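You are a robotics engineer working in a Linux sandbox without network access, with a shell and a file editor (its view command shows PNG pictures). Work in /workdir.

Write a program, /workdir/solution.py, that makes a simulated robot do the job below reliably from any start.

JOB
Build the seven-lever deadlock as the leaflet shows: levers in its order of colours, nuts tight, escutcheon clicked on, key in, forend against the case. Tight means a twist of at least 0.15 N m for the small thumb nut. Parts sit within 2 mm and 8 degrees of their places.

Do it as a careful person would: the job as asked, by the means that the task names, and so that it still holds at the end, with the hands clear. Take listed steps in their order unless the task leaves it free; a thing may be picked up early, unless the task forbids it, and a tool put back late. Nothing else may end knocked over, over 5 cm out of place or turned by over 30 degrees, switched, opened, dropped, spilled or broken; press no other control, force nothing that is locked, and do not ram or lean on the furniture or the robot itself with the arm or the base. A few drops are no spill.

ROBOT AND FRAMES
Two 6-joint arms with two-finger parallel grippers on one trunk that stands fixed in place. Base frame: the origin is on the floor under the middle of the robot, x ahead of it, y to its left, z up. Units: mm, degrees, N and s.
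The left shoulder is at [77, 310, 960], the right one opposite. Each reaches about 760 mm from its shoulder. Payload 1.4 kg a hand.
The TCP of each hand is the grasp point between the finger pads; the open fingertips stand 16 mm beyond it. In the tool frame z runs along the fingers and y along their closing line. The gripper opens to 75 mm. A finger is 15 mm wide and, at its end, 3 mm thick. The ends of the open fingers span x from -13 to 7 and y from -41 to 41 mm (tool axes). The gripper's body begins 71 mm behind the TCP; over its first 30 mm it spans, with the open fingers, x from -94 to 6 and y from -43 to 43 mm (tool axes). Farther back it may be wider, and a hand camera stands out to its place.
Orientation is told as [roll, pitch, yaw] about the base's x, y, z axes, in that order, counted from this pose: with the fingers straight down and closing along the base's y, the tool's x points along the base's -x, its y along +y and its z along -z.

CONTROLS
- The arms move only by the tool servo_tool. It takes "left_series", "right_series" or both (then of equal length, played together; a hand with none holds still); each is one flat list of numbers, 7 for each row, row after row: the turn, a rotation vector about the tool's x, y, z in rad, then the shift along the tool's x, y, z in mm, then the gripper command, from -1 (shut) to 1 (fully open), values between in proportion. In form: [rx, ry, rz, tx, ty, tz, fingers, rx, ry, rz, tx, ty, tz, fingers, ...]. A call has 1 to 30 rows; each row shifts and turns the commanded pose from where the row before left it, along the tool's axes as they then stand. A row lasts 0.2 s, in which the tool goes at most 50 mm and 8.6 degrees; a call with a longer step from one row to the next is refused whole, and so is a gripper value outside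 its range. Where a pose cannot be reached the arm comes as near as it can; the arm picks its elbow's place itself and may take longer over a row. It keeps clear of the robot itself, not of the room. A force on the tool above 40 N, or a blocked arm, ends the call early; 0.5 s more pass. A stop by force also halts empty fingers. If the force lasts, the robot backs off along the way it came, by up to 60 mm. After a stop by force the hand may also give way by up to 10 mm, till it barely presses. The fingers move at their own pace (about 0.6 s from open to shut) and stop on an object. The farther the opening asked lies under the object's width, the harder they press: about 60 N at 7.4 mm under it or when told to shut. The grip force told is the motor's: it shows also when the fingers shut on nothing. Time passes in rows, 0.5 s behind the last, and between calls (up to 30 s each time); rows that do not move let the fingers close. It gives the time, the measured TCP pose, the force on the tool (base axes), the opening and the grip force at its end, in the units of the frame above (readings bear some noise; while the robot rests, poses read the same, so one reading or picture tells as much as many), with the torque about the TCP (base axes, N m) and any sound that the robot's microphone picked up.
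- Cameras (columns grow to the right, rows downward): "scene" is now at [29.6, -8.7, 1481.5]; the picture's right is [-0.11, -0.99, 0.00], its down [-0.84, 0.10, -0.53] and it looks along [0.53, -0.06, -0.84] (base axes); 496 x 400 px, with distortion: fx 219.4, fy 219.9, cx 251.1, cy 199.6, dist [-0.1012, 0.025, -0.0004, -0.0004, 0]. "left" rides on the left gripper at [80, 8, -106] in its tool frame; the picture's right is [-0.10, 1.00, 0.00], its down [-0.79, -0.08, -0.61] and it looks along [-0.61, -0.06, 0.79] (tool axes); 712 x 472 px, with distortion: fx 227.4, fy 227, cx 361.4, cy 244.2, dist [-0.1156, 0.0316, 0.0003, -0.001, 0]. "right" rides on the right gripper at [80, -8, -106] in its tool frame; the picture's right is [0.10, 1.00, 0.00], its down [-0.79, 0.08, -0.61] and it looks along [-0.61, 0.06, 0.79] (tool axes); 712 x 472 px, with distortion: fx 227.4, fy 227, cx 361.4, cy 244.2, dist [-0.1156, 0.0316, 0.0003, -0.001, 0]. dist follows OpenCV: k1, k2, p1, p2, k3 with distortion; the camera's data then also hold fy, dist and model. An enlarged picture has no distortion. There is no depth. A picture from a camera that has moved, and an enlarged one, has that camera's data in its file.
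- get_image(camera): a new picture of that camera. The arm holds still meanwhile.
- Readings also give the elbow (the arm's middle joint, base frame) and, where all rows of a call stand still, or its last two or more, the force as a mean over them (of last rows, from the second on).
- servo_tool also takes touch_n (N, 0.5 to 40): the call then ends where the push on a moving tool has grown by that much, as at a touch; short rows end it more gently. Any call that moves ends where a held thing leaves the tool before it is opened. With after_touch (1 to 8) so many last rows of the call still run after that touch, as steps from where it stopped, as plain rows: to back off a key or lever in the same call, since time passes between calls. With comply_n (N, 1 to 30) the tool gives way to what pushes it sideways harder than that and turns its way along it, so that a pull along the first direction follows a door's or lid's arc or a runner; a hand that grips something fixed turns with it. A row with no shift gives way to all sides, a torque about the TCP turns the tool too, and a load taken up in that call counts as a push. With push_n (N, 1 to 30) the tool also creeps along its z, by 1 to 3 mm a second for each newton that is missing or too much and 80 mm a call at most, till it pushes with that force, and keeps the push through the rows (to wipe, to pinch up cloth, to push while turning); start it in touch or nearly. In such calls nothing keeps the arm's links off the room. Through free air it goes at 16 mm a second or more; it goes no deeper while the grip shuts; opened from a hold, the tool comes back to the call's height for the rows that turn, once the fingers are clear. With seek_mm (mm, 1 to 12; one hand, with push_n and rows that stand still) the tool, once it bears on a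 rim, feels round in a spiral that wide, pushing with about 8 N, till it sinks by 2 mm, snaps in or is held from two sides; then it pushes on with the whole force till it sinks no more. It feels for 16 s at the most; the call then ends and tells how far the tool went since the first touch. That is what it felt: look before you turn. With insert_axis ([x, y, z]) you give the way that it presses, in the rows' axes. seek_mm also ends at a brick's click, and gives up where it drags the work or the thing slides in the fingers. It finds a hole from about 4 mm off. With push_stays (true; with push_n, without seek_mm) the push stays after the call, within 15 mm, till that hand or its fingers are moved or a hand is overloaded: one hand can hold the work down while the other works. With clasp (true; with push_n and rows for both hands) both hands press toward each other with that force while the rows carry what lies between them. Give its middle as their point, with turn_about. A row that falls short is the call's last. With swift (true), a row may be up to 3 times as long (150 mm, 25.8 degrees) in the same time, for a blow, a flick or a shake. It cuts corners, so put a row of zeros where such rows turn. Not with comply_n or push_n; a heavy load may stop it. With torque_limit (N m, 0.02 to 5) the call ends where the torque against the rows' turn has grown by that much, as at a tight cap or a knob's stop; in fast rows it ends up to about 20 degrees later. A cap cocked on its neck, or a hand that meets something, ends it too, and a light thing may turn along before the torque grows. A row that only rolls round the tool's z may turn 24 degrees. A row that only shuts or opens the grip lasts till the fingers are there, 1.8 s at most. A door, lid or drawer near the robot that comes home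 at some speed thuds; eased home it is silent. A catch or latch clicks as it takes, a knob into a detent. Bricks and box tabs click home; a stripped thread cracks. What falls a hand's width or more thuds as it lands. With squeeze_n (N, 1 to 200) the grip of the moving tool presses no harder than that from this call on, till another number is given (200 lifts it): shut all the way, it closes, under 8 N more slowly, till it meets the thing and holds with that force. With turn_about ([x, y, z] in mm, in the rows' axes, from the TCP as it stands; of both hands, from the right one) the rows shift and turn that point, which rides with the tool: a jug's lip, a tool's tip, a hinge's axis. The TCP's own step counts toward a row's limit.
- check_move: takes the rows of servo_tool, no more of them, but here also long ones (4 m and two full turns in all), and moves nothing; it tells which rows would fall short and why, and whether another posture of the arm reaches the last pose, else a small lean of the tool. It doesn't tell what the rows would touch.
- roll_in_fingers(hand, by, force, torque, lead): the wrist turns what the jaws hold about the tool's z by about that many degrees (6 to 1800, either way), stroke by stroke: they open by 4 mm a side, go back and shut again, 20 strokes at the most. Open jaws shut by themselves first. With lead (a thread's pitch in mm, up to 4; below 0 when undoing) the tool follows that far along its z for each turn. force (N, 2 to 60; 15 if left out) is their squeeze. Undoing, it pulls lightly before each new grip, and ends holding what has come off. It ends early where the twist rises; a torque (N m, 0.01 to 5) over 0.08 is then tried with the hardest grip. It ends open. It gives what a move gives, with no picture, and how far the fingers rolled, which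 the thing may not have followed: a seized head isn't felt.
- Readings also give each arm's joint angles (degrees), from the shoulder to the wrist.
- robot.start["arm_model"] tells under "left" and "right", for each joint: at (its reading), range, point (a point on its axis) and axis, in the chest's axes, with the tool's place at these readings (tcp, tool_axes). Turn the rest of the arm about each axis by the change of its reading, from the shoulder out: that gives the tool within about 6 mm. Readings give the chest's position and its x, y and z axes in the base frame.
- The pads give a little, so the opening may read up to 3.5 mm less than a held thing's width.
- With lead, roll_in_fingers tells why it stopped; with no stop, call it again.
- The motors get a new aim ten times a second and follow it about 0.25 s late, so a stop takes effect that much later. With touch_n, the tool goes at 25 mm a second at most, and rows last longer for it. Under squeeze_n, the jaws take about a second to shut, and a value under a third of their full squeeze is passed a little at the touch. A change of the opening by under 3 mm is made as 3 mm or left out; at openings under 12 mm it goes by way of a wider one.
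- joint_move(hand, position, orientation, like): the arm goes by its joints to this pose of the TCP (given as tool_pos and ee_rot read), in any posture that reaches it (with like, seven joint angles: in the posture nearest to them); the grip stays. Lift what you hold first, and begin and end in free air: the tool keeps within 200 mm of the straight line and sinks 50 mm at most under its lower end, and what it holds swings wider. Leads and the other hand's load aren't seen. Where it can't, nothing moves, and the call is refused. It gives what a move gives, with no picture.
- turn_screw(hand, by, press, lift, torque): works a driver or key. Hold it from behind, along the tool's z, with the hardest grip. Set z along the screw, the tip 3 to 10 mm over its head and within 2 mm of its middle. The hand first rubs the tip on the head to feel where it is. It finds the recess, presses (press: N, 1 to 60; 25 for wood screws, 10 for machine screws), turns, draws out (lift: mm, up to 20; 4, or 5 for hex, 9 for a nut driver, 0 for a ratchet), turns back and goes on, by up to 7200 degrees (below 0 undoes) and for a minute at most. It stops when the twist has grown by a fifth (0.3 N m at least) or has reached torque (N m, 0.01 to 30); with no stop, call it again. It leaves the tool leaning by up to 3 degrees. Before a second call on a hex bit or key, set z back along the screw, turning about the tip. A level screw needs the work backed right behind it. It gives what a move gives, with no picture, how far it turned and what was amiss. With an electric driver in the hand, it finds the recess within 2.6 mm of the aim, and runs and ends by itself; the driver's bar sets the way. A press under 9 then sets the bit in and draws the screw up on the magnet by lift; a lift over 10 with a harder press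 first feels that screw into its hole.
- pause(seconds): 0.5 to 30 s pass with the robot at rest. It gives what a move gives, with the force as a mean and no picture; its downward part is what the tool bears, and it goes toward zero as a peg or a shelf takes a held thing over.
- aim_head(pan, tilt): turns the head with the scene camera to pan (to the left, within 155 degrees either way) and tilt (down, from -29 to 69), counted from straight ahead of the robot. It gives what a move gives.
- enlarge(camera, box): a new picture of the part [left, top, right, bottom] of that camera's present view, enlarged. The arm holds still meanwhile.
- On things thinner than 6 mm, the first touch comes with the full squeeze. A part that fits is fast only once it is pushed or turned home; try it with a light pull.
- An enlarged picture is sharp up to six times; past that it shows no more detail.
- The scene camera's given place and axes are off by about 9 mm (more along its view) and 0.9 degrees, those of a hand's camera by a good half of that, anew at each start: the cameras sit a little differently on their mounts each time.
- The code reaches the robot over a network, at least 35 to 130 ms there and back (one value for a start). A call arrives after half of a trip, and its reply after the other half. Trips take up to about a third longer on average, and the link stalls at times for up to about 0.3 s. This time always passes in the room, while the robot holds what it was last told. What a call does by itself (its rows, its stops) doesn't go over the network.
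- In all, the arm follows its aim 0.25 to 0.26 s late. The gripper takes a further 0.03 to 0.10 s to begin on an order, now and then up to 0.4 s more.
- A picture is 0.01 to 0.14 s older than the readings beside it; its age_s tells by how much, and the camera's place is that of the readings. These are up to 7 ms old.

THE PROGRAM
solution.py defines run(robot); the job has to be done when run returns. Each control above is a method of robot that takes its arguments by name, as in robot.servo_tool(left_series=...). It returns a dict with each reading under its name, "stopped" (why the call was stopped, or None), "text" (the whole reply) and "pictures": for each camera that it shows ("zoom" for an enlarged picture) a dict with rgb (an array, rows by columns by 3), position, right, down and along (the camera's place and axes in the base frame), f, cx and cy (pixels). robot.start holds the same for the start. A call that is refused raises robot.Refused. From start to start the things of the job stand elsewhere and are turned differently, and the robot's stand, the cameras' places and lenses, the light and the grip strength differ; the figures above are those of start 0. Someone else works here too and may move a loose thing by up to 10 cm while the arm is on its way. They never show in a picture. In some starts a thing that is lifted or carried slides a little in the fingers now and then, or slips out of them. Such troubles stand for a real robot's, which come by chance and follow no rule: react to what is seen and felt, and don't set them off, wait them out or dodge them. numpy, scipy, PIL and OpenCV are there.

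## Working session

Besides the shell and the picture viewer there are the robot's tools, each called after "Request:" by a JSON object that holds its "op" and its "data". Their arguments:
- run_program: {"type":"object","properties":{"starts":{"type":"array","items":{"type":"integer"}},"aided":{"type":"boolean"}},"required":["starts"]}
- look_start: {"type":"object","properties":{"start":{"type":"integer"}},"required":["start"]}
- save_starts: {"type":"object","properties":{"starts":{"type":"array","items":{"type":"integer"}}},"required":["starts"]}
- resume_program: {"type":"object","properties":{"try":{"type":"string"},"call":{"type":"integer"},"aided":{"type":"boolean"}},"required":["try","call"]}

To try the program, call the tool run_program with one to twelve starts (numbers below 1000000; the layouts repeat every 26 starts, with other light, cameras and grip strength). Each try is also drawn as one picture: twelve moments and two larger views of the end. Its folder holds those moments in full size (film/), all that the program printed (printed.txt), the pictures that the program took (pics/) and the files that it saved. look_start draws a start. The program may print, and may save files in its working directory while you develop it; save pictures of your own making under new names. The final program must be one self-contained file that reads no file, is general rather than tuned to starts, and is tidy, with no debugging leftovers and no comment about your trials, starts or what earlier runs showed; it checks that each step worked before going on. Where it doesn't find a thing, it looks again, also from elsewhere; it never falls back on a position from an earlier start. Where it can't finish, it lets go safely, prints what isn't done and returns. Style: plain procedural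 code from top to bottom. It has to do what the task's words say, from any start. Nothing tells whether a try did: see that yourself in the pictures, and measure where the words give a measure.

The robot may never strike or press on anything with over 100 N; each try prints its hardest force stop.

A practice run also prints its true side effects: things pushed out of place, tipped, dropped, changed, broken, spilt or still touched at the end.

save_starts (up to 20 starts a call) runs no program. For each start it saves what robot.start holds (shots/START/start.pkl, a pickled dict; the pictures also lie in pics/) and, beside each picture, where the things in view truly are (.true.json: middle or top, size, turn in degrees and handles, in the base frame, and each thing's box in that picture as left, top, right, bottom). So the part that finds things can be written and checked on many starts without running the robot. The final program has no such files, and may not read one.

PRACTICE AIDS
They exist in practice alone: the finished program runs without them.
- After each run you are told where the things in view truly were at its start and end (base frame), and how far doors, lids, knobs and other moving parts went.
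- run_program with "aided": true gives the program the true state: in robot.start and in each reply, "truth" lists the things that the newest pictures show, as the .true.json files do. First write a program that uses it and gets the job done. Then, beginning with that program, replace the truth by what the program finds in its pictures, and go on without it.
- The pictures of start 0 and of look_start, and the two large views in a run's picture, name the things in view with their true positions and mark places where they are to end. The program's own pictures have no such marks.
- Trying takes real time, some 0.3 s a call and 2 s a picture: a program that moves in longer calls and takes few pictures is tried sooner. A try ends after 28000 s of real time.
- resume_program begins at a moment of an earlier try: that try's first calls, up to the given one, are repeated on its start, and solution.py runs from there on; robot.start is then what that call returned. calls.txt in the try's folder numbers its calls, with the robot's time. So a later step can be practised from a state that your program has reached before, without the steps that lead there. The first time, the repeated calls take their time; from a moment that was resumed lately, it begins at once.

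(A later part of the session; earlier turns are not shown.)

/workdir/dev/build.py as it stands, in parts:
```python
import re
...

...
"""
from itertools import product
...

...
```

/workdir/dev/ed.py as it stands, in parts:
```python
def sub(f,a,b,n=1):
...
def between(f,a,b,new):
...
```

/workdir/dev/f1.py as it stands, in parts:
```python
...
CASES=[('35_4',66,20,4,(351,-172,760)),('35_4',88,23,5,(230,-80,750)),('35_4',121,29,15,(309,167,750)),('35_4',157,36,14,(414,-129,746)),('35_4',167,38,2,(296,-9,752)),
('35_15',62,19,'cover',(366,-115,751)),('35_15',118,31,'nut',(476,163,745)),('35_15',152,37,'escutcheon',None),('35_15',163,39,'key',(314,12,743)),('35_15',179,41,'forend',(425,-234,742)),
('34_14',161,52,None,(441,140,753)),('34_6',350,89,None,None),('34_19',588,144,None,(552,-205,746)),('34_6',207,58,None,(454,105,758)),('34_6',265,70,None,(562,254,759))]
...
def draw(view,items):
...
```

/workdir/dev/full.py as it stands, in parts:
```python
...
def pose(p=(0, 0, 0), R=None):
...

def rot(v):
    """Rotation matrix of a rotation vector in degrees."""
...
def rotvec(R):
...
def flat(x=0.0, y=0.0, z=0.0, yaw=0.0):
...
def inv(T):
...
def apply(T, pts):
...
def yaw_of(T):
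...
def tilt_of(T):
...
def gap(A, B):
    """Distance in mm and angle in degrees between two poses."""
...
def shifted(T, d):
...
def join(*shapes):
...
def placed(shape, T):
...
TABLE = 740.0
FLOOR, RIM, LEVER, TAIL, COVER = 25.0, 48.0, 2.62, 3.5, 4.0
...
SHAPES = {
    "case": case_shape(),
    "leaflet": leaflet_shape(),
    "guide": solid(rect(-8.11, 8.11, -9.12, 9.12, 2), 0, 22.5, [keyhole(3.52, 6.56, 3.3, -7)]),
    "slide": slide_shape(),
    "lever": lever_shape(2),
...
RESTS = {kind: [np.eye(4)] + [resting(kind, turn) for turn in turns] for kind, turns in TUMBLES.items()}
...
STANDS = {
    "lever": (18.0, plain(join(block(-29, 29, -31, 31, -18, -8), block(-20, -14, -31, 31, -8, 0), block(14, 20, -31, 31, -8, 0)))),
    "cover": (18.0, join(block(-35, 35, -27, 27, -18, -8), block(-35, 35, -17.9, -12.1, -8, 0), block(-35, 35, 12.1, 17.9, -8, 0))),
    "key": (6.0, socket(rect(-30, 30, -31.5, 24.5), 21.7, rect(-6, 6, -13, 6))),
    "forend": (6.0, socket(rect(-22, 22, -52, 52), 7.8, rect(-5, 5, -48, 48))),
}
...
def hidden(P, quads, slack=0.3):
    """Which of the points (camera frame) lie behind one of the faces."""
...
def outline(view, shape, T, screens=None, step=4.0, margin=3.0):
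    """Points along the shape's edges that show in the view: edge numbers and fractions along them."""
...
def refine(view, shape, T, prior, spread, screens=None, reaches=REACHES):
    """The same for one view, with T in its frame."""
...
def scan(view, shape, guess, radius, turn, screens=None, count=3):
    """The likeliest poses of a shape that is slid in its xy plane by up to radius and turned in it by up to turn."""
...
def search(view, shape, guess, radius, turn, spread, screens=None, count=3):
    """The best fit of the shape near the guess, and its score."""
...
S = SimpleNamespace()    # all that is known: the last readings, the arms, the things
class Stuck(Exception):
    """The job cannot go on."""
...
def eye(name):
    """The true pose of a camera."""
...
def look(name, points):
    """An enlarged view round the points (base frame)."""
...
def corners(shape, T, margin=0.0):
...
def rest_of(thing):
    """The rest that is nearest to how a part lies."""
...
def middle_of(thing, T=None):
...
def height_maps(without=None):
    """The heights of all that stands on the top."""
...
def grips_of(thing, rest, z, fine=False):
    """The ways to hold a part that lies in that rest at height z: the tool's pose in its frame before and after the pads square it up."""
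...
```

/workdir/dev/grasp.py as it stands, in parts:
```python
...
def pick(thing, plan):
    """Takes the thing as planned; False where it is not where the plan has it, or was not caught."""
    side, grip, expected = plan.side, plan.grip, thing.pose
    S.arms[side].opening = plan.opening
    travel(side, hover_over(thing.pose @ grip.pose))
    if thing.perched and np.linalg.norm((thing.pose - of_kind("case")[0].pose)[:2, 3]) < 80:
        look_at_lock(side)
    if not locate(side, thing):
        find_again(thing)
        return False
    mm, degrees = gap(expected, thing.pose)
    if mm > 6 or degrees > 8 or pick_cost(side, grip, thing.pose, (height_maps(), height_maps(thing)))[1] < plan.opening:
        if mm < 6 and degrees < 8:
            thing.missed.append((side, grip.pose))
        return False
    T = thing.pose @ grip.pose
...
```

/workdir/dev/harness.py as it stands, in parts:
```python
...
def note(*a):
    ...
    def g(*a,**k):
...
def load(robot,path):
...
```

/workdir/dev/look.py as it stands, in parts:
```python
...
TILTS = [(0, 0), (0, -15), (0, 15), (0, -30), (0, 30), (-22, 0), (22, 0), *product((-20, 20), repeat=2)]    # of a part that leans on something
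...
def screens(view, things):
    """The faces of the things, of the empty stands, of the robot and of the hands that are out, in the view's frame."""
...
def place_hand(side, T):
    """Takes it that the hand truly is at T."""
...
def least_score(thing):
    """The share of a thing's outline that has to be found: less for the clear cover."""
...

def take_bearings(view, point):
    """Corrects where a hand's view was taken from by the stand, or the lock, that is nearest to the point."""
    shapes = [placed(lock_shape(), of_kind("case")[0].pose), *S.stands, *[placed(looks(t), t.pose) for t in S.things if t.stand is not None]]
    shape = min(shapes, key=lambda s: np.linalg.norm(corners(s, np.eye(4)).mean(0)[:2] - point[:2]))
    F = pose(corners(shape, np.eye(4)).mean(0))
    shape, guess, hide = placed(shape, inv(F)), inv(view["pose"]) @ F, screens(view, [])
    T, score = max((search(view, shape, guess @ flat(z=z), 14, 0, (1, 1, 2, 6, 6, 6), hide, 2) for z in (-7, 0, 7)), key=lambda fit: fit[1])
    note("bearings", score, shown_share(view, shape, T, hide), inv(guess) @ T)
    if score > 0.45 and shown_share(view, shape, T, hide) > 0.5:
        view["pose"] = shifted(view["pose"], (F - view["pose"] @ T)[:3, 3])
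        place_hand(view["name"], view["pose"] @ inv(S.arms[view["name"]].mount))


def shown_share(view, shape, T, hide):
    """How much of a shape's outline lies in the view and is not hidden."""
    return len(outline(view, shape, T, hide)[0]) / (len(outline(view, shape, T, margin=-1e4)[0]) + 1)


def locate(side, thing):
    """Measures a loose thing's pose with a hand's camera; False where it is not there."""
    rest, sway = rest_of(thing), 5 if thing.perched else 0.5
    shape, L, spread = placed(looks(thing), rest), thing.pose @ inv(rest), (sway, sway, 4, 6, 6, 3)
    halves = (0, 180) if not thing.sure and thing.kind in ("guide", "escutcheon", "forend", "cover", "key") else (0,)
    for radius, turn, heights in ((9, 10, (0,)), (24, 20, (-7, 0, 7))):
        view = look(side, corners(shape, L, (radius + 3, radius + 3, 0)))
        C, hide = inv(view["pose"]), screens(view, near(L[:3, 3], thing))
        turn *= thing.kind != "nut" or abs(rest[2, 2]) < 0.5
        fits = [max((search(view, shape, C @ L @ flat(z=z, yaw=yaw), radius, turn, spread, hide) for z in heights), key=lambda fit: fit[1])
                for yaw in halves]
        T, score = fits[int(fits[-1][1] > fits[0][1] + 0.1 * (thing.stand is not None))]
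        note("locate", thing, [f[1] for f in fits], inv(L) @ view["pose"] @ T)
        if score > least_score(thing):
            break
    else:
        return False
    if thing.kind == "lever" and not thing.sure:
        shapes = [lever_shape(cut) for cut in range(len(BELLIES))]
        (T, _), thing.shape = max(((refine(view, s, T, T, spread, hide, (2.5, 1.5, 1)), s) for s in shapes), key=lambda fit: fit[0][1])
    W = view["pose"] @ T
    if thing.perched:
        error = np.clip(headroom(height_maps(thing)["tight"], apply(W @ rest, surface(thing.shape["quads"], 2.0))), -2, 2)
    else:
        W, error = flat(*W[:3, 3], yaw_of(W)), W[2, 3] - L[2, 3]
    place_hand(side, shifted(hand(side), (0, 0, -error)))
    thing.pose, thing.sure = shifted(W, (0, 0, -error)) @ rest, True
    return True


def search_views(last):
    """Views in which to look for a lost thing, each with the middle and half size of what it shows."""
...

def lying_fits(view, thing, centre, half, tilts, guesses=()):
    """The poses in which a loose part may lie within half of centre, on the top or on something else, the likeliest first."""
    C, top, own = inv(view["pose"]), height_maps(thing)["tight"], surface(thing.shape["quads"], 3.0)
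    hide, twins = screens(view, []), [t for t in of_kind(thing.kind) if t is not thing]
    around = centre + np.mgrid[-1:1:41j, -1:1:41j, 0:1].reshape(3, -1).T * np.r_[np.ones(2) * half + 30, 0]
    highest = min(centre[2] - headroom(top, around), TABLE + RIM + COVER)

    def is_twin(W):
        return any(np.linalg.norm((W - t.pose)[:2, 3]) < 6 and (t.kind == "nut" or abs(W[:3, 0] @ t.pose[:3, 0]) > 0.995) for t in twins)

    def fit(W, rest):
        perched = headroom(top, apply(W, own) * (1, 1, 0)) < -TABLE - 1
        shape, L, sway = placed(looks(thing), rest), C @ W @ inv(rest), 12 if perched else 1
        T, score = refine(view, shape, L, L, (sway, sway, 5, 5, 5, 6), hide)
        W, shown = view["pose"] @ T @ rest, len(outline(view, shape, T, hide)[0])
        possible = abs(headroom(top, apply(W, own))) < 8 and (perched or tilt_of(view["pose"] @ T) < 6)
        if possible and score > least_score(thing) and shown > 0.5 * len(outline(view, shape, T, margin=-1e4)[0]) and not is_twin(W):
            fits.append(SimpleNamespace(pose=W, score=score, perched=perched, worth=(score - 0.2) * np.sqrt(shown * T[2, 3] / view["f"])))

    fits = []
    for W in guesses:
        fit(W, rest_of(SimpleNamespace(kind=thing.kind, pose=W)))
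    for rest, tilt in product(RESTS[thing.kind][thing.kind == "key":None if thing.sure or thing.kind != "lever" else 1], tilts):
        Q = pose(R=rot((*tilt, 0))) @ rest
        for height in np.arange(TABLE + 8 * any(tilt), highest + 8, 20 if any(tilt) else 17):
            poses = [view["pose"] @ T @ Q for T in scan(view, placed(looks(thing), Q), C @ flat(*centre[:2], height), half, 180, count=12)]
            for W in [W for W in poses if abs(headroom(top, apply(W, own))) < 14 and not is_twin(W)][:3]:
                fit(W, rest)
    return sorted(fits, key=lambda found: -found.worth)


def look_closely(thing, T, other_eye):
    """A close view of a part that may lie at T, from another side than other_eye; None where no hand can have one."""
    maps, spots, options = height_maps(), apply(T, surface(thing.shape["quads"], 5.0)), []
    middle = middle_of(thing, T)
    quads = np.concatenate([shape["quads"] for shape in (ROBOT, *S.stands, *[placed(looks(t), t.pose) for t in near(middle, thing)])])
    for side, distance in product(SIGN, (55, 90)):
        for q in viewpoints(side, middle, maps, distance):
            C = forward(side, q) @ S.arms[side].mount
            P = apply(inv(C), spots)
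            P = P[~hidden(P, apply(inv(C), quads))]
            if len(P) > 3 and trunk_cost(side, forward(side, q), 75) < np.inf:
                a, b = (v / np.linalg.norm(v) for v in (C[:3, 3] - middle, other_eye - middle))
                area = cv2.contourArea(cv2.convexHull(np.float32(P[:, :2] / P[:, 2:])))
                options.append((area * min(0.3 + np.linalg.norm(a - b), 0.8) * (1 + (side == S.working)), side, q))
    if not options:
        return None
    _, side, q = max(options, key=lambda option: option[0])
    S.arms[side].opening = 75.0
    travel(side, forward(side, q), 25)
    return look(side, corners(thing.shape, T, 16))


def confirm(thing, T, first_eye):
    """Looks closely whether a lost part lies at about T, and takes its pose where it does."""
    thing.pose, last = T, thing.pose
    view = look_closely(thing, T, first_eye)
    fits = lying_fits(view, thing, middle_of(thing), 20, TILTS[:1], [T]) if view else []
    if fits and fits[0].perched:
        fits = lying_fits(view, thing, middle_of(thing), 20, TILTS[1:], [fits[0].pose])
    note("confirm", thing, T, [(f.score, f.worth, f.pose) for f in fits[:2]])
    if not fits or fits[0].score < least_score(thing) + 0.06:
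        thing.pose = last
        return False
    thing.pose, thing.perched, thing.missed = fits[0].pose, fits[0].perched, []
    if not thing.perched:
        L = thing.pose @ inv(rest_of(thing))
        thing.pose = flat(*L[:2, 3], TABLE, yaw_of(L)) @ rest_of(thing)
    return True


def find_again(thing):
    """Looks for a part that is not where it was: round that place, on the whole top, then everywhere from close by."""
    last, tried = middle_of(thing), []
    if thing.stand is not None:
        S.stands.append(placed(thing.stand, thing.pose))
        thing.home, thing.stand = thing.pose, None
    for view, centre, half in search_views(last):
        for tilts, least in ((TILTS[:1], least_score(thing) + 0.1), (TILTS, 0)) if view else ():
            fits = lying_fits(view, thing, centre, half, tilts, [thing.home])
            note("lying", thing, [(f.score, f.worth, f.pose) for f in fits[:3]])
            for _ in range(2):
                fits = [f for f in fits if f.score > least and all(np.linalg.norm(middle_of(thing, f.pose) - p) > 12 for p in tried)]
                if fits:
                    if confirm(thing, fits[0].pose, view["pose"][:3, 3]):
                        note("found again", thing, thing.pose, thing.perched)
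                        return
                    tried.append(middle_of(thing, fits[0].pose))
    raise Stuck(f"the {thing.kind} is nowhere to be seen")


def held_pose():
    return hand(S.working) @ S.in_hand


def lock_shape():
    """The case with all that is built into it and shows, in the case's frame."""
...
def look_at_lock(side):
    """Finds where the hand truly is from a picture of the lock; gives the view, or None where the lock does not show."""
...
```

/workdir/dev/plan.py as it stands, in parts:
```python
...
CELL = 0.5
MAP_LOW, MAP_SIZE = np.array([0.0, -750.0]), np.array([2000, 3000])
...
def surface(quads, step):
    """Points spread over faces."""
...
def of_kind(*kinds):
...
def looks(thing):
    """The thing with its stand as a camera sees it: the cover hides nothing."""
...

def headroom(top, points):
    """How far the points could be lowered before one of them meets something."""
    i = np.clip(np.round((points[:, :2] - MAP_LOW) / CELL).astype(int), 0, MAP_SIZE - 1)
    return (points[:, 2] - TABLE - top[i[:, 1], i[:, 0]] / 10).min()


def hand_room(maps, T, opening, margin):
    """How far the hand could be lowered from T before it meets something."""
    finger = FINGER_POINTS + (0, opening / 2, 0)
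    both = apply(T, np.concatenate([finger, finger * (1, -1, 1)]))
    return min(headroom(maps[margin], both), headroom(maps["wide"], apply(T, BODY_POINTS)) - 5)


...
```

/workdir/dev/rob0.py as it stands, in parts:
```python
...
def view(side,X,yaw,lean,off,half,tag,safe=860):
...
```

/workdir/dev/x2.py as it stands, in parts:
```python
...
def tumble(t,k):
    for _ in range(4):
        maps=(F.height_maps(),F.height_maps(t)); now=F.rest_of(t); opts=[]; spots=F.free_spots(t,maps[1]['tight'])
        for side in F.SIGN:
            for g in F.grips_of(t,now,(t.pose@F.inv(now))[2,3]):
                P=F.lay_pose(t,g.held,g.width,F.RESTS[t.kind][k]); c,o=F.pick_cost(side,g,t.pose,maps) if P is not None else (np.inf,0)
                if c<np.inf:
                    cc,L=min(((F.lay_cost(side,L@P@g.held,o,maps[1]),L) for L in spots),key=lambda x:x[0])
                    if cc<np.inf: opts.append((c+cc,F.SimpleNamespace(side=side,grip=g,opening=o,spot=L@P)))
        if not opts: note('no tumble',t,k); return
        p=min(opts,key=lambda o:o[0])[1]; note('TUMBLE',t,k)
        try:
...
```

```bash
cd /workdir/dev; python3 - <<'EOF'
import json,glob,numpy as np
np.set_printoptions(precision=1,suppress=True,linewidth=200)
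fs=sorted(glob.glob('/workdir/shots/*/pics/*scene*.true.json'),key=lambda p:int(p.split('/')[3]))
names=set()
for f in fs:
    d=json.load(open(f)); L=d if isinstance(d,list) else d.get('things',d); names|={x['name'] for x in L}
    lv=[x for x in L if x['name']=='deadlock lever']
    for r in [x for x in L if 'lever rest' in x['name'] and x['centre'][1]>-600]:
        a=np.radians(r['yaw']); R=np.array([[np.cos(a),np.sin(a)],[-np.sin(a),np.cos(a)]])
        o=[(R@(np.array(x['centre'][:2])-r['centre'][:2]),(x['yaw']-r['yaw']+180)%360-180) for x in lv]
        print(f.split('/')[3],r['name'],r['size'],[(round(p[0]),round(p[1]),round(y)) for p,y in o if abs(p[0])<r['size'][0]/2 and abs(p[1])<r['size'][1]/2])
print(names)
for f in fs:
    d=json.load(open(f)); L=d if isinstance(d,list) else d.get('things',d)
    lv=[x for x in L if x['name']=='deadlock lever']; P=np.array([x['centre'][:2] for x in lv]); D=np.linalg.norm(P[:,None]-P,axis=2)
    print(f.split('/')[3],len(lv),np.sort(D[np.triu_indices(len(lv),1)])[:8])
EOF
```

```text
0 long lever rest [236.0, 58.0, 18.0] [(29, 1, -88), (-87, 0, -89), (87, 1, -93), (-29, 0, -89)]
1 long lever rest [236.0, 58.0, 18.0] [(29, -1, -88), (-88, 0, -89), (87, 0, -93), (-30, 0, -89)]
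2 short lever rest [180.0, 58.0, 18.0] [(-58, 0, -93), (58, 0, -88), (0, 0, -88)]
8 long lever rest [236.0, 58.0, 18.0] [(30, 1, -88), (-86, 1, -89), (87, 1, -93), (-29, 1, -89)]
10 long lever rest [236.0, 58.0, 18.0] [(29, 0, -88), (-87, 0, -89), (87, 1, -93), (-29, 0, -89)]
12 long lever rest [236.0, 58.0, 18.0] [(29, 1, -88), (-87, 1, -89), (87, 0, -93), (-28, 1, -89)]
14 long lever rest [236.0, 58.0, 18.0] [(29, 0, -88), (-87, 0, -89), (86, 0, -93), (-29, 0, -89)]
17 long lever rest [236.0, 58.0, 18.0] [(29, 0, -88), (-87, 0, -89), (87, 0, -93), (-29, 0, -89)]
{'deadlock forend', 'deadlock slide', 'long lever rest', 'deadlock lever', 'small thumb nut', 'deadlock cover', 'keyhole escutcheon', 'cover rest', 'key guide', 'short lever rest', 'deadlock key', 'latch plate'}
0 7 [ 57.5  57.9  57.9  58.2  58.2 115.7 116.1 116.1]
1 7 [ 57.5  57.7  58.1  58.1  58.2 107.  109.1 115.2]
2 7 [ 57.7  57.7  58.1  58.1  58.6 115.4 116.2 116.3]
3 7 [ 57.2  57.9  58.2  58.2  58.2 115.4 115.4 116.1]
4 7 [ 57.3  58.1  58.1  58.1  58.4 115.7 116.2 116.2]
5 7 [ 57.6  58.   58.   58.2  58.2 115.8 116.1 116.5]
6 7 [ 57.2  58.   58.   58.1  58.2 115.3 115.4 116.1]
7 7 [ 57.4  58.1  58.1  58.4  58.5 100.4 115.8 116. ]
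8 7 [ 57.5  57.5  57.6  58.5  58.7 116.  116.  116.2]
9 7 [ 58.   58.1  58.2  58.2  58.2 116.1 116.4 116.4]
10 7 [ 57.3  57.5  58.1  58.2  58.3 115.3 115.5 115.8]
11 7 [ 57.3  57.7  58.3  58.3  59.  115.6 115.6 116.7]
12 7 [ 57.6  57.6  58.1  58.2  58.5 106.4 110.2 115.1]
13 7 [ 58.   58.   58.1  58.1  58.1 108.1 111.  114.2]
14 7 [ 57.1  58.   58.   58.1  58.1  98.  101.  105. ]
15 7 [ 57.7  58.   58.1  58.1  58.7 116.1 116.4 116.7]
16 7 [ 57.4  57.7  58.   58.3  58.4 115.7 115.7 115.8]
17 7 [ 57.6  57.6  57.6  58.4  58.5 105.1 106.  106.3]
18 7 [ 58.   58.   58.   58.2  58.5 116.  116.  116.7]
19 7 [ 57.9  57.9  57.9  58.3  58.3 115.9 115.9 116.6]
```

```bash
cd /workdir/dev; cat > e.py <<'EOF'
from ed import *
between('look.py','def take_bearings','def locate','''def shown_share(view, shape, T, hide):
    """How much of a shape's outline lies in the view and is not hidden."""
    return len(outline(view, shape, T, hide)[0]) / (len(outline(view, shape, T, margin=-1e4)[0]) + 1)


def take_bearings(view, thing, point):
    """Corrects where a hand's view of a thing was taken from, by the lock, a stand or a part on its stand near the point."""
    shapes = [placed(lock_shape(), of_kind("case")[0].pose), *[shape for shape in S.stands if len(shape["ends"])]]
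    shapes += [placed(looks(t), t.pose) for t in S.things if t.stand is not None and t is not thing]
    marks = [(shape, pose(corners(shape, np.eye(4)).mean(0))) for shape in shapes]
    hide = screens(view, [])
    for shape, F in sorted(marks, key=lambda mark: np.linalg.norm(mark[1][:2, 3] - point[:2]))[:3]:
        shape, guess = placed(shape, inv(F)), inv(view["pose"]) @ F
        if shown_share(view, shape, guess, hide) > 0.6:
            fits = [search(view, shape, guess @ flat(z=z), 14, 0, (1, 1, 2, 6, 6, 6), hide, 2) for z in (-7, 0, 7)]
            T, score = max(fits, key=lambda fit: fit[1])
            note("bearings", score, inv(guess) @ T)
            if score > 0.5:
                view["pose"] = shifted(view["pose"], (F - view["pose"] @ T)[:3, 3])
                place_hand(view["name"], view["pose"] @ inv(S.arms[view["name"]].mount))
                return


''')
sub('look.py','''        view = look(side, corners(shape, L, (radius + 3, radius + 3, 0)))
        C, hide''','''        view = look(side, corners(shape, L, np.r_[1, 1, 0] * (40 if thing.perched else radius + 3)))
        if thing.perched:
            take_bearings(view, thing, L[:3, 3])
        C, hide''')
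sub('look.py','apply(W @ rest, surface(thing.shape["quads"], 2.0))), -2, 2)','apply(W @ rest, surface(thing.shape["quads"], 2.0))), -10, 10)')
sub('grasp.py','''    if thing.perched and np.linalg.norm((thing.pose - of_kind("case")[0].pose)[:2, 3]) < 80:
        look_at_lock(side)
''','')
between('look.py','    def fit(W, rest):','    fits = []\n    for W in guesses','''    def fit(W, rest):
        shape, L = placed(looks(thing), rest), C @ W @ inv(rest)
        for perched in {tilt_of(W @ inv(rest)) > 6 or covered(W) > 0.4, covered(W) > 0}:
            sway = 12 if perched else 1
            T, score = refine(view, shape, L, L, (sway, sway, 5, 5, 5, 6), hide)
            P, shown = view["pose"] @ T, len(outline(view, shape, T, hide)[0])
            rests = abs(headroom(top, apply(P @ rest, own))) < 11 if perched else abs(P[2, 3] - TABLE) < 11 and tilt_of(P) < 6
            if rests and score > least_score(thing) and shown_share(view, shape, T, hide) > 0.5 and not is_twin(P @ rest):
                worth = (score - 0.2 - 0.03 * perched) * np.sqrt(shown * T[2, 3] / view["f"])
                fits.append(SimpleNamespace(pose=P @ rest, score=score, perched=perched, worth=worth))

''')
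sub('look.py','''    def fit(W, rest):''','''    def covered(W):
        return np.mean(heights_at(top, apply(W, own)) > TABLE)

    def fit(W, rest):''')
sub('look.py','''            for W in [W for W in poses if abs(headroom(top, apply(W, own))) < 14 and not is_twin(W)][:3]:''',
'''            poses = [W for W in poses if abs(headroom(top, apply(W, own))) < 14 or height == TABLE and covered(W) < 0.4]
            for W in [W for W in poses if not is_twin(W)][:3]:''')
between('plan.py','def headroom','def hand_room','''def heights_at(top, points):
    i = np.clip(np.round((points[:, :2] - MAP_LOW) / CELL).astype(int), 0, MAP_SIZE - 1)
    return TABLE + top[i[:, 1], i[:, 0]] / 10


def headroom(top, points):
    """How far the points could be lowered before one of them meets something."""
    return (points[:, 2] - heights_at(top, points)).min()


''')
EOF
cat ed.py; python3 e.py; python3 build.py; sed -n '/^def shown_share/,/^def search_views/p' look.py | head -70
```

```text
def sub(f,a,b,n=1):
    s=open(f).read(); assert a in s,(f,a[:60]); open(f,'w').write(s.replace(a,b,n))
def between(f,a,b,new):
    s=open(f).read(); i=s.index(a); j=s.index(b,i) if b else len(s); open(f,'w').write(s[:i]+new+s[j:])
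2229 lines
def shown_share(view, shape, T, hide):
    """How much of a shape's outline lies in the view and is not hidden."""
    return len(outline(view, shape, T, hide)[0]) / (len(outline(view, shape, T, margin=-1e4)[0]) + 1)


def take_bearings(view, thing, point):
    """Corrects where a hand's view of a thing was taken from, by the lock, a stand or a part on its stand near the point."""
    shapes = [placed(lock_shape(), of_kind("case")[0].pose), *[shape for shape in S.stands if len(shape["ends"])]]
    shapes += [placed(looks(t), t.pose) for t in S.things if t.stand is not None and t is not thing]
    marks = [(shape, pose(corners(shape, np.eye(4)).mean(0))) for shape in shapes]
    hide = screens(view, [])
    for shape, F in sorted(marks, key=lambda mark: np.linalg.norm(mark[1][:2, 3] - point[:2]))[:3]:
        shape, guess = placed(shape, inv(F)), inv(view["pose"]) @ F
        if shown_share(view, shape, guess, hide) > 0.6:
            fits = [search(view, shape, guess @ flat(z=z), 14, 0, (1, 1, 2, 6, 6, 6), hide, 2) for z in (-7, 0, 7)]
            T, score = max(fits, key=lambda fit: fit[1])
            note("bearings", score, inv(guess) @ T)
            if score > 0.5:
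                view["pose"] = shifted(view["pose"], (F - view["pose"] @ T)[:3, 3])
                place_hand(view["name"], view["pose"] @ inv(S.arms[view["name"]].mount))
                return


def locate(side, thing):
    """Measures a loose thing's pose with a hand's camera; False where it is not there."""
    rest, sway = rest_of(thing), 5 if thing.perched else 0.5
    shape, L, spread = placed(looks(thing), rest), thing.pose @ inv(rest), (sway, sway, 4, 6, 6, 3)
    halves = (0, 180) if not thing.sure and thing.kind in ("guide", "escutcheon", "forend", "cover", "key") else (0,)
    for radius, turn, heights in ((9, 10, (0,)), (24, 20, (-7, 0, 7))):
        view = look(side, corners(shape, L, np.r_[1, 1, 0] * (40 if thing.perched else radius + 3)))
        if thing.perched:
            take_bearings(view, thing, L[:3, 3])
        C, hide = inv(view["pose"]), screens(view, near(L[:3, 3], thing))
        turn *= thing.kind != "nut" or abs(rest[2, 2]) < 0.5
        fits = [max((search(view, shape, C @ L @ flat(z=z, yaw=yaw), radius, turn, spread, hide) for z in heights), key=lambda fit: fit[1])
                for yaw in halves]
        T, score = fits[int(fits[-1][1] > fits[0][1] + 0.1 * (thing.stand is not None))]
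        note("locate", thing, [f[1] for f in fits], inv(L) @ view["pose"] @ T)
        if score > least_score(thing):
            break
    else:
        return False
    if thing.kind == "lever" and not thing.sure:
        shapes = [lever_shape(cut) for cut in range(len(BELLIES))]
        (T, _), thing.shape = max(((refine(view, s, T, T, spread, hide, (2.5, 1.5, 1)), s) for s in shapes), key=lambda fit: fit[0][1])
    W = view["pose"] @ T
    if thing.perched:
        error = np.clip(headroom(height_maps(thing)["tight"], apply(W @ rest, surface(thing.shape["quads"], 2.0))), -10, 10)
    else:
        W, error = flat(*W[:3, 3], yaw_of(W)), W[2, 3] - L[2, 3]
    place_hand(side, shifted(hand(side), (0, 0, -error)))
    thing.pose, thing.sure = shifted(W, (0, 0, -error)) @ rest, True
    return True


def search_views(last):
```

```bash
cd /workdir/dev; cat > e.py <<'EOF'
from ed import *
sub('look.py','''by the lock, a stand or a part on its stand near the point."""''','''by the lock, a stand or a part on one near the point; False where none shows."""''')
sub('look.py','''S.arms[view["name"]].mount))
                return

''','''S.arms[view["name"]].mount))
                return True
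    return False


def sag_of(thing, T, play):
    """How far a part that seems to be perched at T is above what it lies on, within play."""
    return np.clip(headroom(height_maps(thing)["tight"], apply(T, surface(thing.shape["quads"], 2.0))), -play, play)

''')
sub('look.py','def sag_of','def float_of')
sub('look.py','''        if thing.perched:
            take_bearings(view, thing, L[:3, 3])
''','''        play = 2 if thing.perched and take_bearings(view, thing, L[:3, 3]) else 10
''')
sub('look.py','''np.clip(headroom(height_maps(thing)["tight"], apply(W @ rest, surface(thing.shape["quads"], 2.0))), -10, 10)''','float_of(thing, W @ rest, play)')
sub('look.py','''{tilt_of(W @ inv(rest)) > 6 or covered(W) > 0.4, covered(W) > 0}''','''{covered(W) > 0, covered(W) > 0.4}''')
sub('look.py','''    return look(side, corners(thing.shape, T, 16))''','''    return look(side, corners(thing.shape, T, 30))''')
between('look.py','def confirm','def held_pose','''def confirm(thing, T, first_eye):
    """Looks closely whether a lost part lies at about T, and takes its pose where it does."""
    view, middle = look_closely(thing, T, first_eye), middle_of(thing, T)
    if view is None:
        return False
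    play = 2 if take_bearings(view, thing, middle) else 10
    fits = lying_fits(view, thing, middle, 20, TILTS[:1], [T])
    if fits and fits[0].perched:
        fits = lying_fits(view, thing, middle, 20, TILTS[1:], [fits[0].pose])
    note("confirm", thing, T, [(f.score, f.worth, f.pose) for f in fits[:2]])
    if not fits or fits[0].score < least_score(thing) + 0.06:
        return False
    thing.pose, thing.perched, thing.missed = fits[0].pose, fits[0].perched, []
    if thing.perched:
        thing.pose = shifted(thing.pose, (0, 0, -float_of(thing, thing.pose, play)))
    else:
        put_level(thing)
    return True


def put_level(thing):
    """Takes it that a part lies level on the bare top."""
    L = thing.pose @ inv(rest_of(thing))
    thing.pose, thing.perched, thing.missed = flat(*L[:2, 3], TABLE, yaw_of(L)) @ rest_of(thing), False, []


def find_again(thing):
    """Looks for a part that is not where it was: round that place, on the whole top, then everywhere from close by."""
    last, tried = middle_of(thing), []
    if thing.stand is not None:
        S.stands.append(placed(thing.stand, thing.pose))
        thing.home, thing.stand = thing.pose, None

    def tries_left(found):
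        return 1 + (found.score > least_score(thing) + 0.2) - sum(np.linalg.norm(middle_of(thing, found.pose) - p) < 12 for p in tried)

    for view, centre, half in search_views(last):
        if view and view["name"] != "scene":
            take_bearings(view, thing, centre)
        for tilts, least in ((TILTS[:1], least_score(thing) + 0.1), (TILTS, 0)) if view else ():
            fits = lying_fits(view, thing, centre, half, tilts, [thing.home])
            note("lying", thing, [(f.score, f.worth, f.pose) for f in fits[:3]])
            for _ in range(2):
                fits = [found for found in fits if found.score > least and tries_left(found) > 0]
                if fits:
                    if confirm(thing, fits[0].pose, eye(S.working or "scene")[:3, 3]):
                        note("found again", thing, thing.pose, thing.perched)
                        return
                    tried.append(middle_of(thing, fits[0].pose))
    raise Stuck(f"the {thing.kind} is nowhere to be seen")


''')
sub('look.py','''    maps, spots, options = height_maps(), apply(T, surface(thing.shape["quads"], 5.0)), []
    middle = middle_of(thing, T)
''','''    maps, spots, options = height_maps(), apply(T, surface(thing.shape["quads"], 5.0)), []
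    middle = middle_of(thing, T)
''')
sub('grasp.py','''    L = thing.pose @ inv(rest_of(thing))
    if tilt_of(L) > 20:
        find_again(thing)
    else:
        thing.pose, thing.perched, thing.missed = flat(*L[:2, 3], TABLE, yaw_of(L)) @ rest_of(thing), False, []''','''    if tilt_of(thing.pose @ inv(rest_of(thing))) > 20:
        find_again(thing)
    else:
        put_level(thing)''')
EOF
python3 e.py; python3 build.py; cat > f5.py <<'EOF'
from f1 import *
F.note=lambda *a: print('   ',a[0],*[('%.2f'%x if np.isscalar(x) else (x[:3,3],rotvec(x[:3,:3]))) for x in a[1:]])
ims=[]
CS=[('36_2',190,42,'key',(459,-50,743)),('36_2',190,43,'key',(423,-60,743)),('36_2',190,75,'key',(423,-60,743))]+[('36_9',116,n,None,(412,134,759)) for n in (37,38,39,40,41,42)]+CASES
for c in CS:
    view,t,tr=load(c); t.sure=True; t0=time.time(); centre=tr+(20,-15,0)
    for u in S.things:
        if u.kind!='lever': u.shape=SHAPES[u.kind]
        if u.stand is not None: u.stand=STANDS[u.kind][1]
    take_bearings(view,t,tr)
    for tl in (TILTS[:1],TILTS):
        fits=lying_fits(view,t,centre,80,tl); print(c[:3],t.kind,f'{time.time()-t0:.0f}s',end=' ')
        good=[f for f in fits if np.linalg.norm(middle_of(t,f.pose)-tr)<12]; bad=[f for f in fits if np.linalg.norm(middle_of(t,f.pose)-tr)>=12]
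        for nm,l in(('ok',good[:3]),('BAD',bad[:2])): print(nm,' | '.join('s%.2f w%.1f z%.0f t%.0f%s'%(f.score,f.worth,f.pose[2,3],tilt_of(f.pose),'P'*bool(f.perched)) for f in l),end='  ')
        print(flush=True)
        if fits and fits[0].score>least_score(t)+.1: break
    ims.append(cv2.resize(draw(view,[(t.shape,inv(view['pose'])@l[0].pose) for l in (good,bad) if l]),(374,248),interpolation=cv2.INTER_AREA))
cv2.imwrite('/workdir/pics/m.png',np.vstack([np.hstack(ims[i:i+4]) for i in range(0,24,4)]))
EOF
timeout 570 python3 f5.py
```

```text
2247 lines
    bearings 0.70 (array([ 1.1, -0.1, -2.5]), array([ 0.1, -0.1,  0.4]))
('36_2', 190, 42) key 3s ok s0.65 w4.0 z741 t90 | s0.59 w3.4 z740 t90  BAD s0.65 w3.4 z750 t87P | s0.63 w3.3 z751 t88P  
('36_2', 190, 43) key 12s ok s0.64 w4.2 z741 t89 | s0.60 w3.6 z741 t89  BAD   
    bearings 0.56 (array([-0.1,  1.7, -2.5]), array([-0.4, -0.3,  0.3]))
('36_2', 190, 75) key 11s ok s0.62 w3.9 z742 t90 | s0.57 w3.3 z742 t90  BAD s0.58 w2.6 z752 t89P  
    bearings 0.60 (array([  9.1,   0.5, -10.2]), array([0. , 0.1, 0.5]))
('36_9', 116, 37) lever 1s ok s0.92 w6.5 z759 t2P | s0.77 w5.1 z762 t178P  BAD s0.52 w2.7 z771 t11P  
    bearings 0.63 (array([ 6.2,  1.3, -7.6]), array([0.2, 0.3, 0.4]))
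('36_9', 116, 38) lever 6s ok s0.71 w4.5 z757 t1P | s0.71 w4.5 z757 t1P | s0.62 w3.6 z761 t3P  BAD s0.56 w3.1 z768 t7P  
    bearings 0.58 (array([10.2,  0.5, -9.8]), array([0.1, 0. , 0.4]))
('36_9', 116, 39) lever 1s ok s0.91 w6.6 z759 t3P | s0.78 w5.3 z762 t177P  BAD s0.53 w2.8 z771 t12P | s0.50 w2.5 z761 t176P  
    bearings 0.67 (array([ 8.4,  1.5, -9.6]), array([0.7, 0.3, 1.5]))
('36_9', 116, 40) lever 10s ok s0.83 w5.6 z759 t1P | s0.83 w5.5 z759 t1P | s0.69 w4.3 z762 t179P  BAD   
    bearings 0.64 (array([  7.6,   2.8, -11.9]), array([0.3, 0.9, 1.3]))
('36_9', 116, 41) lever 2s ok s0.79 w5.0 z757 t0P | s0.64 w3.8 z759 t1P | s0.64 w3.7 z760 t180P  BAD   
    bearings 0.58 (array([ 8.3,  2. , -7.8]), array([0.3, 0.6, 0.3]))
('36_9', 116, 42) lever 4s ok s0.75 w4.9 z758 t1P | s0.75 w4.9 z758 t1P | s0.62 w3.6 z761 t179P  BAD s0.53 w2.8 z770 t6P  
    bearings 0.96 (array([-1.1, -1.9, -3.7]), array([ 0.1,  0.1, -0.2]))
('35_4', 66, 20) cover 1s ok s0.72 w6.2 z759 t1P | s0.60 w4.6 z763 t180P | s0.57 w4.2 z759 t0P  BAD s0.51 w3.0 z744 t180 | s0.48 w2.8 z741 t0  
('35_4', 88, 23) slide 7s ok s0.78 w6.9 z757 t142 | s0.77 w6.9 z757 t142 | s0.77 w6.8 z757 t142  BAD   
('35_4', 121, 29) nut 3s ok s0.65 w2.4 z750 t90  BAD   
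('35_4', 157, 36) escutcheon 6s ok s0.67 w4.3 z754 t180 | s0.68 w3.7 z740 t0 | s0.55 w3.3 z754 t180  BAD s0.66 w2.7 z773 t100P | s0.51 w1.9 z771 t97P  
    bearings 0.74 (array([-0.4,  1.5,  0.6]), array([-0.2,  0.3,  0.4]))
('35_4', 167, 38) key 6s ok s0.56 w2.9 z748 t87  BAD   
    bearings 0.94 (array([ 0.6, -0.4, -1.4]), array([ 0.1,  0.2, -0.2]))
('35_15', 62, 19) cover 1s ok s0.39 w2.0 z755 t4P  BAD s0.38 w2.0 z753 t12P  
('35_15', 62, 19) cover 15s ok s0.44 w2.5 z751 t16P | s0.39 w2.0 z755 t4P  BAD s0.49 w3.3 z753 t172P | s0.42 w2.5 z774 t152P  
    bearings 0.67 (array([ 8.4,  0.6, -1.4]), array([ 0.1, -0.4, -0.3]))
('35_15', 118, 31) nut 1s ok s0.62 w2.5 z751 t180 | s0.60 w2.4 z751 t180 | s0.60 w2.3 z751 t180  BAD   
    bearings 0.69 (array([-2.9, -0.7, -1.3]), array([-0. ,  0.9,  0.3]))
('35_15', 152, 37) escutcheon 3s ok   BAD s0.71 w3.8 z741 t0 | s0.63 w2.9 z768 t82P  
    bearings 0.66 (array([ 0.3,  2.2, -0.1]), array([ 0.1,  0.1, -0.4]))
('35_15', 163, 39) key 1s ok s0.52 w2.8 z743 t90 | s0.46 w2.3 z744 t90  BAD s0.47 w1.8 z743 t90 | s0.49 w1.7 z744 t91P  
('35_15', 163, 39) key 9s ok s0.52 w2.8 z743 t90 | s0.46 w2.3 z744 t90  BAD s0.47 w1.8 z743 t90 | s0.49 w1.7 z744 t91P  
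('35_15', 179, 41) forend 4s ok s0.79 w7.0 z739 t90 | s0.79 w7.0 z740 t90 | s0.68 w5.7 z740 t90  BAD s0.54 w4.0 z740 t90  
    bearings 0.62 (array([-1.5,  1.7, -1.3]), array([0.1, 0.1, 0.2]))
('34_14', 161, 52) lever 1s ok   BAD s0.45 w1.8 z742 t0  
('34_14', 161, 52) lever 8s ok   BAD s0.71 w4.3 z750 t23P | s0.69 w3.9 z750 t22P  
    bearings 0.54 (array([-0.4,  1.1,  0.8]), array([-0.2,  0.5,  0.1]))
('34_6', 350, 89) cover 9s ok s0.55 w4.3 z788 t1P | s0.44 w2.9 z792 t179P  BAD   
    bearings 0.74 (array([-0.5,  2.6,  0.2]), array([ 0.2, -0.1,  0.3]))
('34_19', 588, 144) escutcheon 3s ok s0.67 w4.0 z752 t180 | s0.59 w3.4 z752 t180  BAD s0.49 w1.7 z769 t105P  
('34_6', 207, 58) lever 2s ok s0.55 w3.0 z759 t179P | s0.48 w2.3 z756 t1P  BAD   
    bearings 0.59 (array([-0.2, -2.9, -4.2]), array([-0.2, -0.2, -0.2]))
('34_6', 265, 70) lever 1s ok s0.59 w3.3 z757 t4P | s0.55 w2.9 z758 t175P  BAD s0.45 w2.0 z771 t7P | s0.45 w2.0 z772 t173P  
```

View /workdir/pics/m.png

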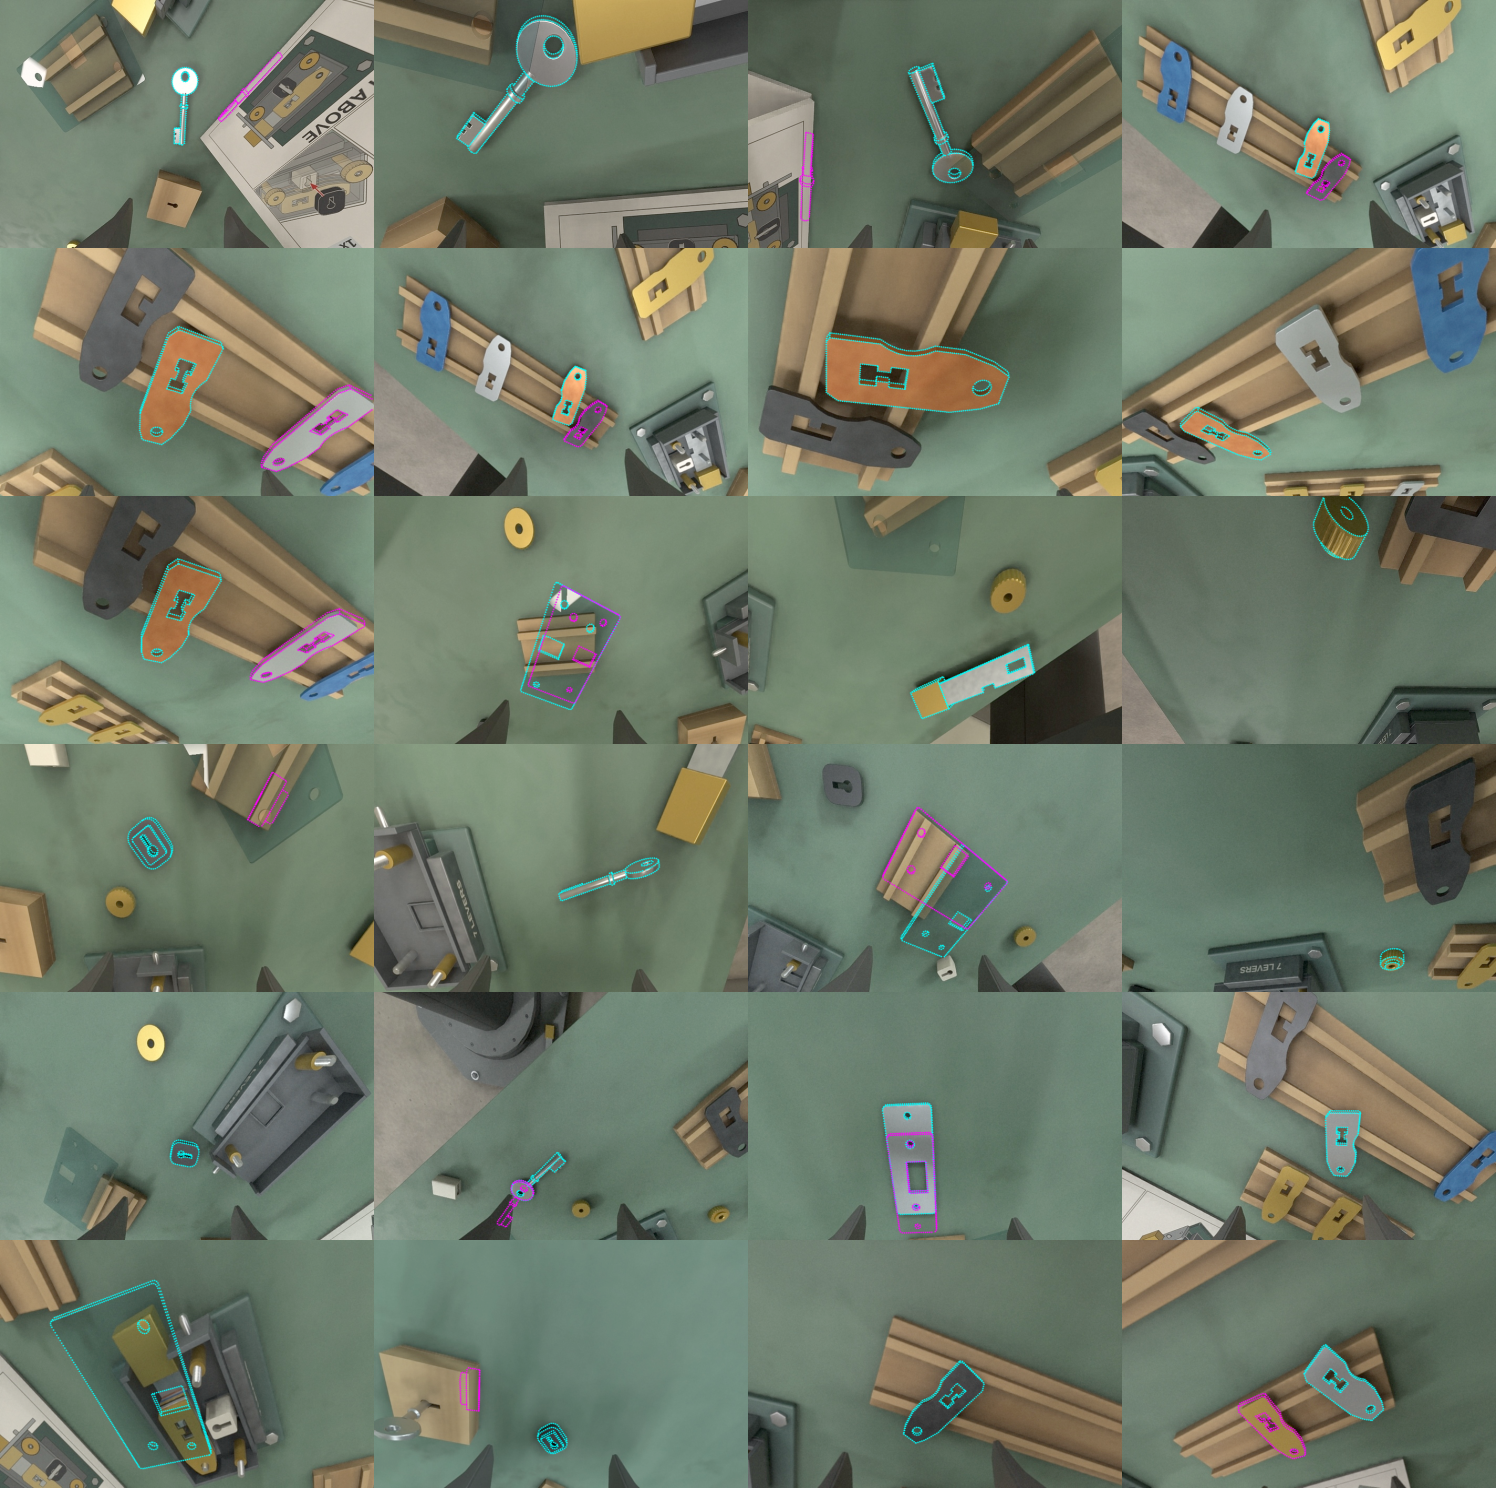

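```bash
cd /workdir/dev; cat > e.py <<'EOF'
from ed import *
between('look.py','def lying_fits','def look_closely','''def lying_fits(view, thing, centre, half, tilts, guesses=()):
    """The poses in which a loose part may lie within half of centre, on the top or perched on something, the likeliest first."""
    C, top, own = inv(view["pose"]), height_maps(thing)["tight"], surface(thing.shape["quads"], 3.0)
    hide, twins = screens(view, []), [C @ t.pose for t in of_kind(thing.kind) if t is not thing]
    around = centre + np.mgrid[-1:1:41j, -1:1:41j, 0:1].reshape(3, -1).T * np.r_[np.ones(2) * half + 30, 0]
    highest = min(heights_at(top, around).max(), TABLE + RIM + COVER)

    def is_twin(W):
        T = C @ W
        alike = [other for other in twins if thing.kind == "nut" or abs(T[:3, 0] @ other[:3, 0]) > 0.98]
        return any(np.linalg.norm(T[:3, 3] * other[2, 3] / T[2, 3] - other[:3, 3]) < 6 for other in alike)

    def covered(W):
        return np.mean(heights_at(top, apply(W, own)) > TABLE)

    def fit(W, rest, may_perch=True):
        shape, L = placed(looks(thing), rest), C @ W @ inv(rest)
        for perched in {covered(W) > 0, covered(W) > 0.4} & {False, may_perch}:
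            sway = 12 if perched else 1
            T, score = refine(view, shape, L, L, (sway, sway, 5, 5, 5, 6), hide)
            P, shown = view["pose"] @ T, len(outline(view, shape, T, hide)[0])
            rests = abs(headroom(top, apply(P @ rest, own))) < 11 if perched else abs(P[2, 3] - TABLE) < 11 and tilt_of(P) < 6
            if rests and score > least_score(thing) and shown_share(view, shape, T, hide) > 0.5 and not is_twin(P @ rest):
                worth = (score - 0.2 - 0.03 * perched) * np.sqrt(shown * T[2, 3] / view["f"])
                fits.append(SimpleNamespace(pose=P @ rest, score=score, perched=perched, worth=worth))

    fits = []
    for W in guesses:
        fit(W, rest_of(SimpleNamespace(kind=thing.kind, pose=W)))
    for rest, tilt in product(RESTS[thing.kind][thing.kind == "key":None if thing.sure or thing.kind != "lever" else 1], tilts):
        Q, size = pose(R=rot((*tilt, 0))) @ rest, np.ptp(apply(rest, own), axis=0)
        squat = size[2] < 1.5 * size[:2].min()
        for height in np.arange(TABLE + 8 * any(tilt), highest + 8 if squat else TABLE + 1, 20 if any(tilt) else 17):
            poses = [view["pose"] @ T @ Q for T in scan(view, placed(looks(thing), Q), C @ flat(*centre[:2], height), half, 180, count=12)]
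            poses = [W for W in poses if abs(headroom(top, apply(W, own))) < 14 or height == TABLE and covered(W) < 0.4]
            for W in [W for W in poses if not is_twin(W)][:3]:
                fit(W, rest, squat)
    return sorted(fits, key=lambda found: -found.worth)


''')
sub('x2.py',"for g in F.grips_of(t,now,(t.pose@F.inv(now))[2,3]):","for g in [g for g in F.grips_of(t,now,(t.pose@F.inv(now))[2,3],True) if F.gap(g.pose,g.held)[1]<1][::1 if t.kind!='nut' else 3]:")
EOF
python3 e.py; python3 build.py; timeout 570 python3 f5.py | grep -v bearings | cut -c1-170; cp x2.py ../solution.py
```

```text
2250 lines
('36_2', 190, 42) key 2s ok s0.65 w4.0 z741 t90 | s0.59 w3.4 z740 t90  BAD s0.55 w3.2 z751 t87  
('36_2', 190, 43) key 9s ok s0.64 w4.2 z741 t89 | s0.60 w3.6 z741 t89  BAD   
('36_2', 190, 75) key 8s ok s0.62 w3.9 z742 t90 | s0.57 w3.3 z742 t90  BAD   
('36_9', 116, 37) lever 1s ok s0.92 w6.5 z759 t2P | s0.77 w5.1 z762 t178P  BAD s0.50 w2.5 z761 t176P  
('36_9', 116, 38) lever 5s ok s0.71 w4.5 z757 t1P | s0.71 w4.5 z757 t1P | s0.62 w3.6 z761 t3P  BAD   
('36_9', 116, 39) lever 1s ok s0.91 w6.6 z759 t3P | s0.78 w5.3 z762 t177P  BAD s0.50 w2.5 z761 t176P  
('36_9', 116, 40) lever 10s ok s0.83 w5.6 z759 t1P | s0.83 w5.5 z759 t1P | s0.69 w4.3 z762 t179P  BAD   
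('36_9', 116, 41) lever 2s ok s0.79 w5.0 z757 t0P | s0.64 w3.8 z759 t1P | s0.64 w3.7 z760 t180P  BAD   
('36_9', 116, 42) lever 4s ok s0.75 w4.9 z758 t1P | s0.75 w4.9 z758 t1P | s0.62 w3.6 z761 t179P  BAD   
('35_4', 66, 20) cover 2s ok s0.72 w6.2 z759 t1P | s0.60 w4.6 z763 t180P | s0.57 w4.2 z759 t0P  BAD s0.51 w3.0 z744 t180 | s0.48 w2.8 z741 t0  
('35_4', 88, 23) slide 6s ok s0.78 w6.9 z757 t142 | s0.77 w6.9 z757 t142 | s0.77 w6.8 z757 t142  BAD   
('35_4', 121, 29) nut 2s ok s0.65 w2.4 z750 t90  BAD   
('35_4', 157, 36) escutcheon 3s ok s0.67 w4.3 z754 t180 | s0.68 w3.7 z740 t0 | s0.55 w3.3 z754 t180  BAD   
('35_4', 167, 38) key 4s ok s0.56 w2.9 z748 t87  BAD   
('35_15', 62, 19) cover 1s ok s0.39 w2.0 z755 t4P  BAD s0.38 w2.0 z753 t12P  
('35_15', 62, 19) cover 15s ok s0.44 w2.5 z751 t16P | s0.39 w2.0 z755 t4P  BAD s0.49 w3.3 z753 t172P | s0.42 w2.5 z774 t152P  
('35_15', 118, 31) nut 1s ok s0.62 w2.5 z751 t180 | s0.60 w2.4 z751 t180 | s0.60 w2.3 z751 t180  BAD   
('35_15', 152, 37) escutcheon 1s ok   BAD s0.71 w3.8 z741 t0 | s0.59 w2.8 z741 t0  
('35_15', 163, 39) key 1s ok s0.52 w2.8 z743 t90 | s0.46 w2.3 z744 t90  BAD s0.47 w1.8 z743 t90 | s0.49 w1.7 z744 t91P  
('35_15', 163, 39) key 7s ok s0.52 w2.8 z743 t90 | s0.46 w2.3 z744 t90  BAD s0.47 w1.8 z743 t90 | s0.49 w1.7 z744 t91P  
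('35_15', 179, 41) forend 3s ok s0.79 w7.0 z739 t90 | s0.79 w7.0 z740 t90 | s0.68 w5.7 z740 t90  BAD s0.54 w4.0 z740 t90  
('34_14', 161, 52) lever 1s ok   BAD s0.45 w1.8 z742 t0  
('34_14', 161, 52) lever 9s ok   BAD s0.71 w4.3 z750 t23P | s0.69 w3.9 z750 t22P  
('34_6', 350, 89) cover 9s ok s0.55 w4.3 z788 t1P | s0.44 w2.9 z792 t179P  BAD   
('34_19', 588, 144) escutcheon 2s ok s0.67 w4.0 z752 t180 | s0.59 w3.4 z752 t180  BAD   
('34_6', 207, 58) lever 2s ok s0.55 w3.0 z759 t179P | s0.48 w2.3 z756 t1P  BAD   
('34_6', 265, 70) lever 1s ok s0.59 w3.3 z757 t4P | s0.55 w2.9 z758 t175P  BAD   
```

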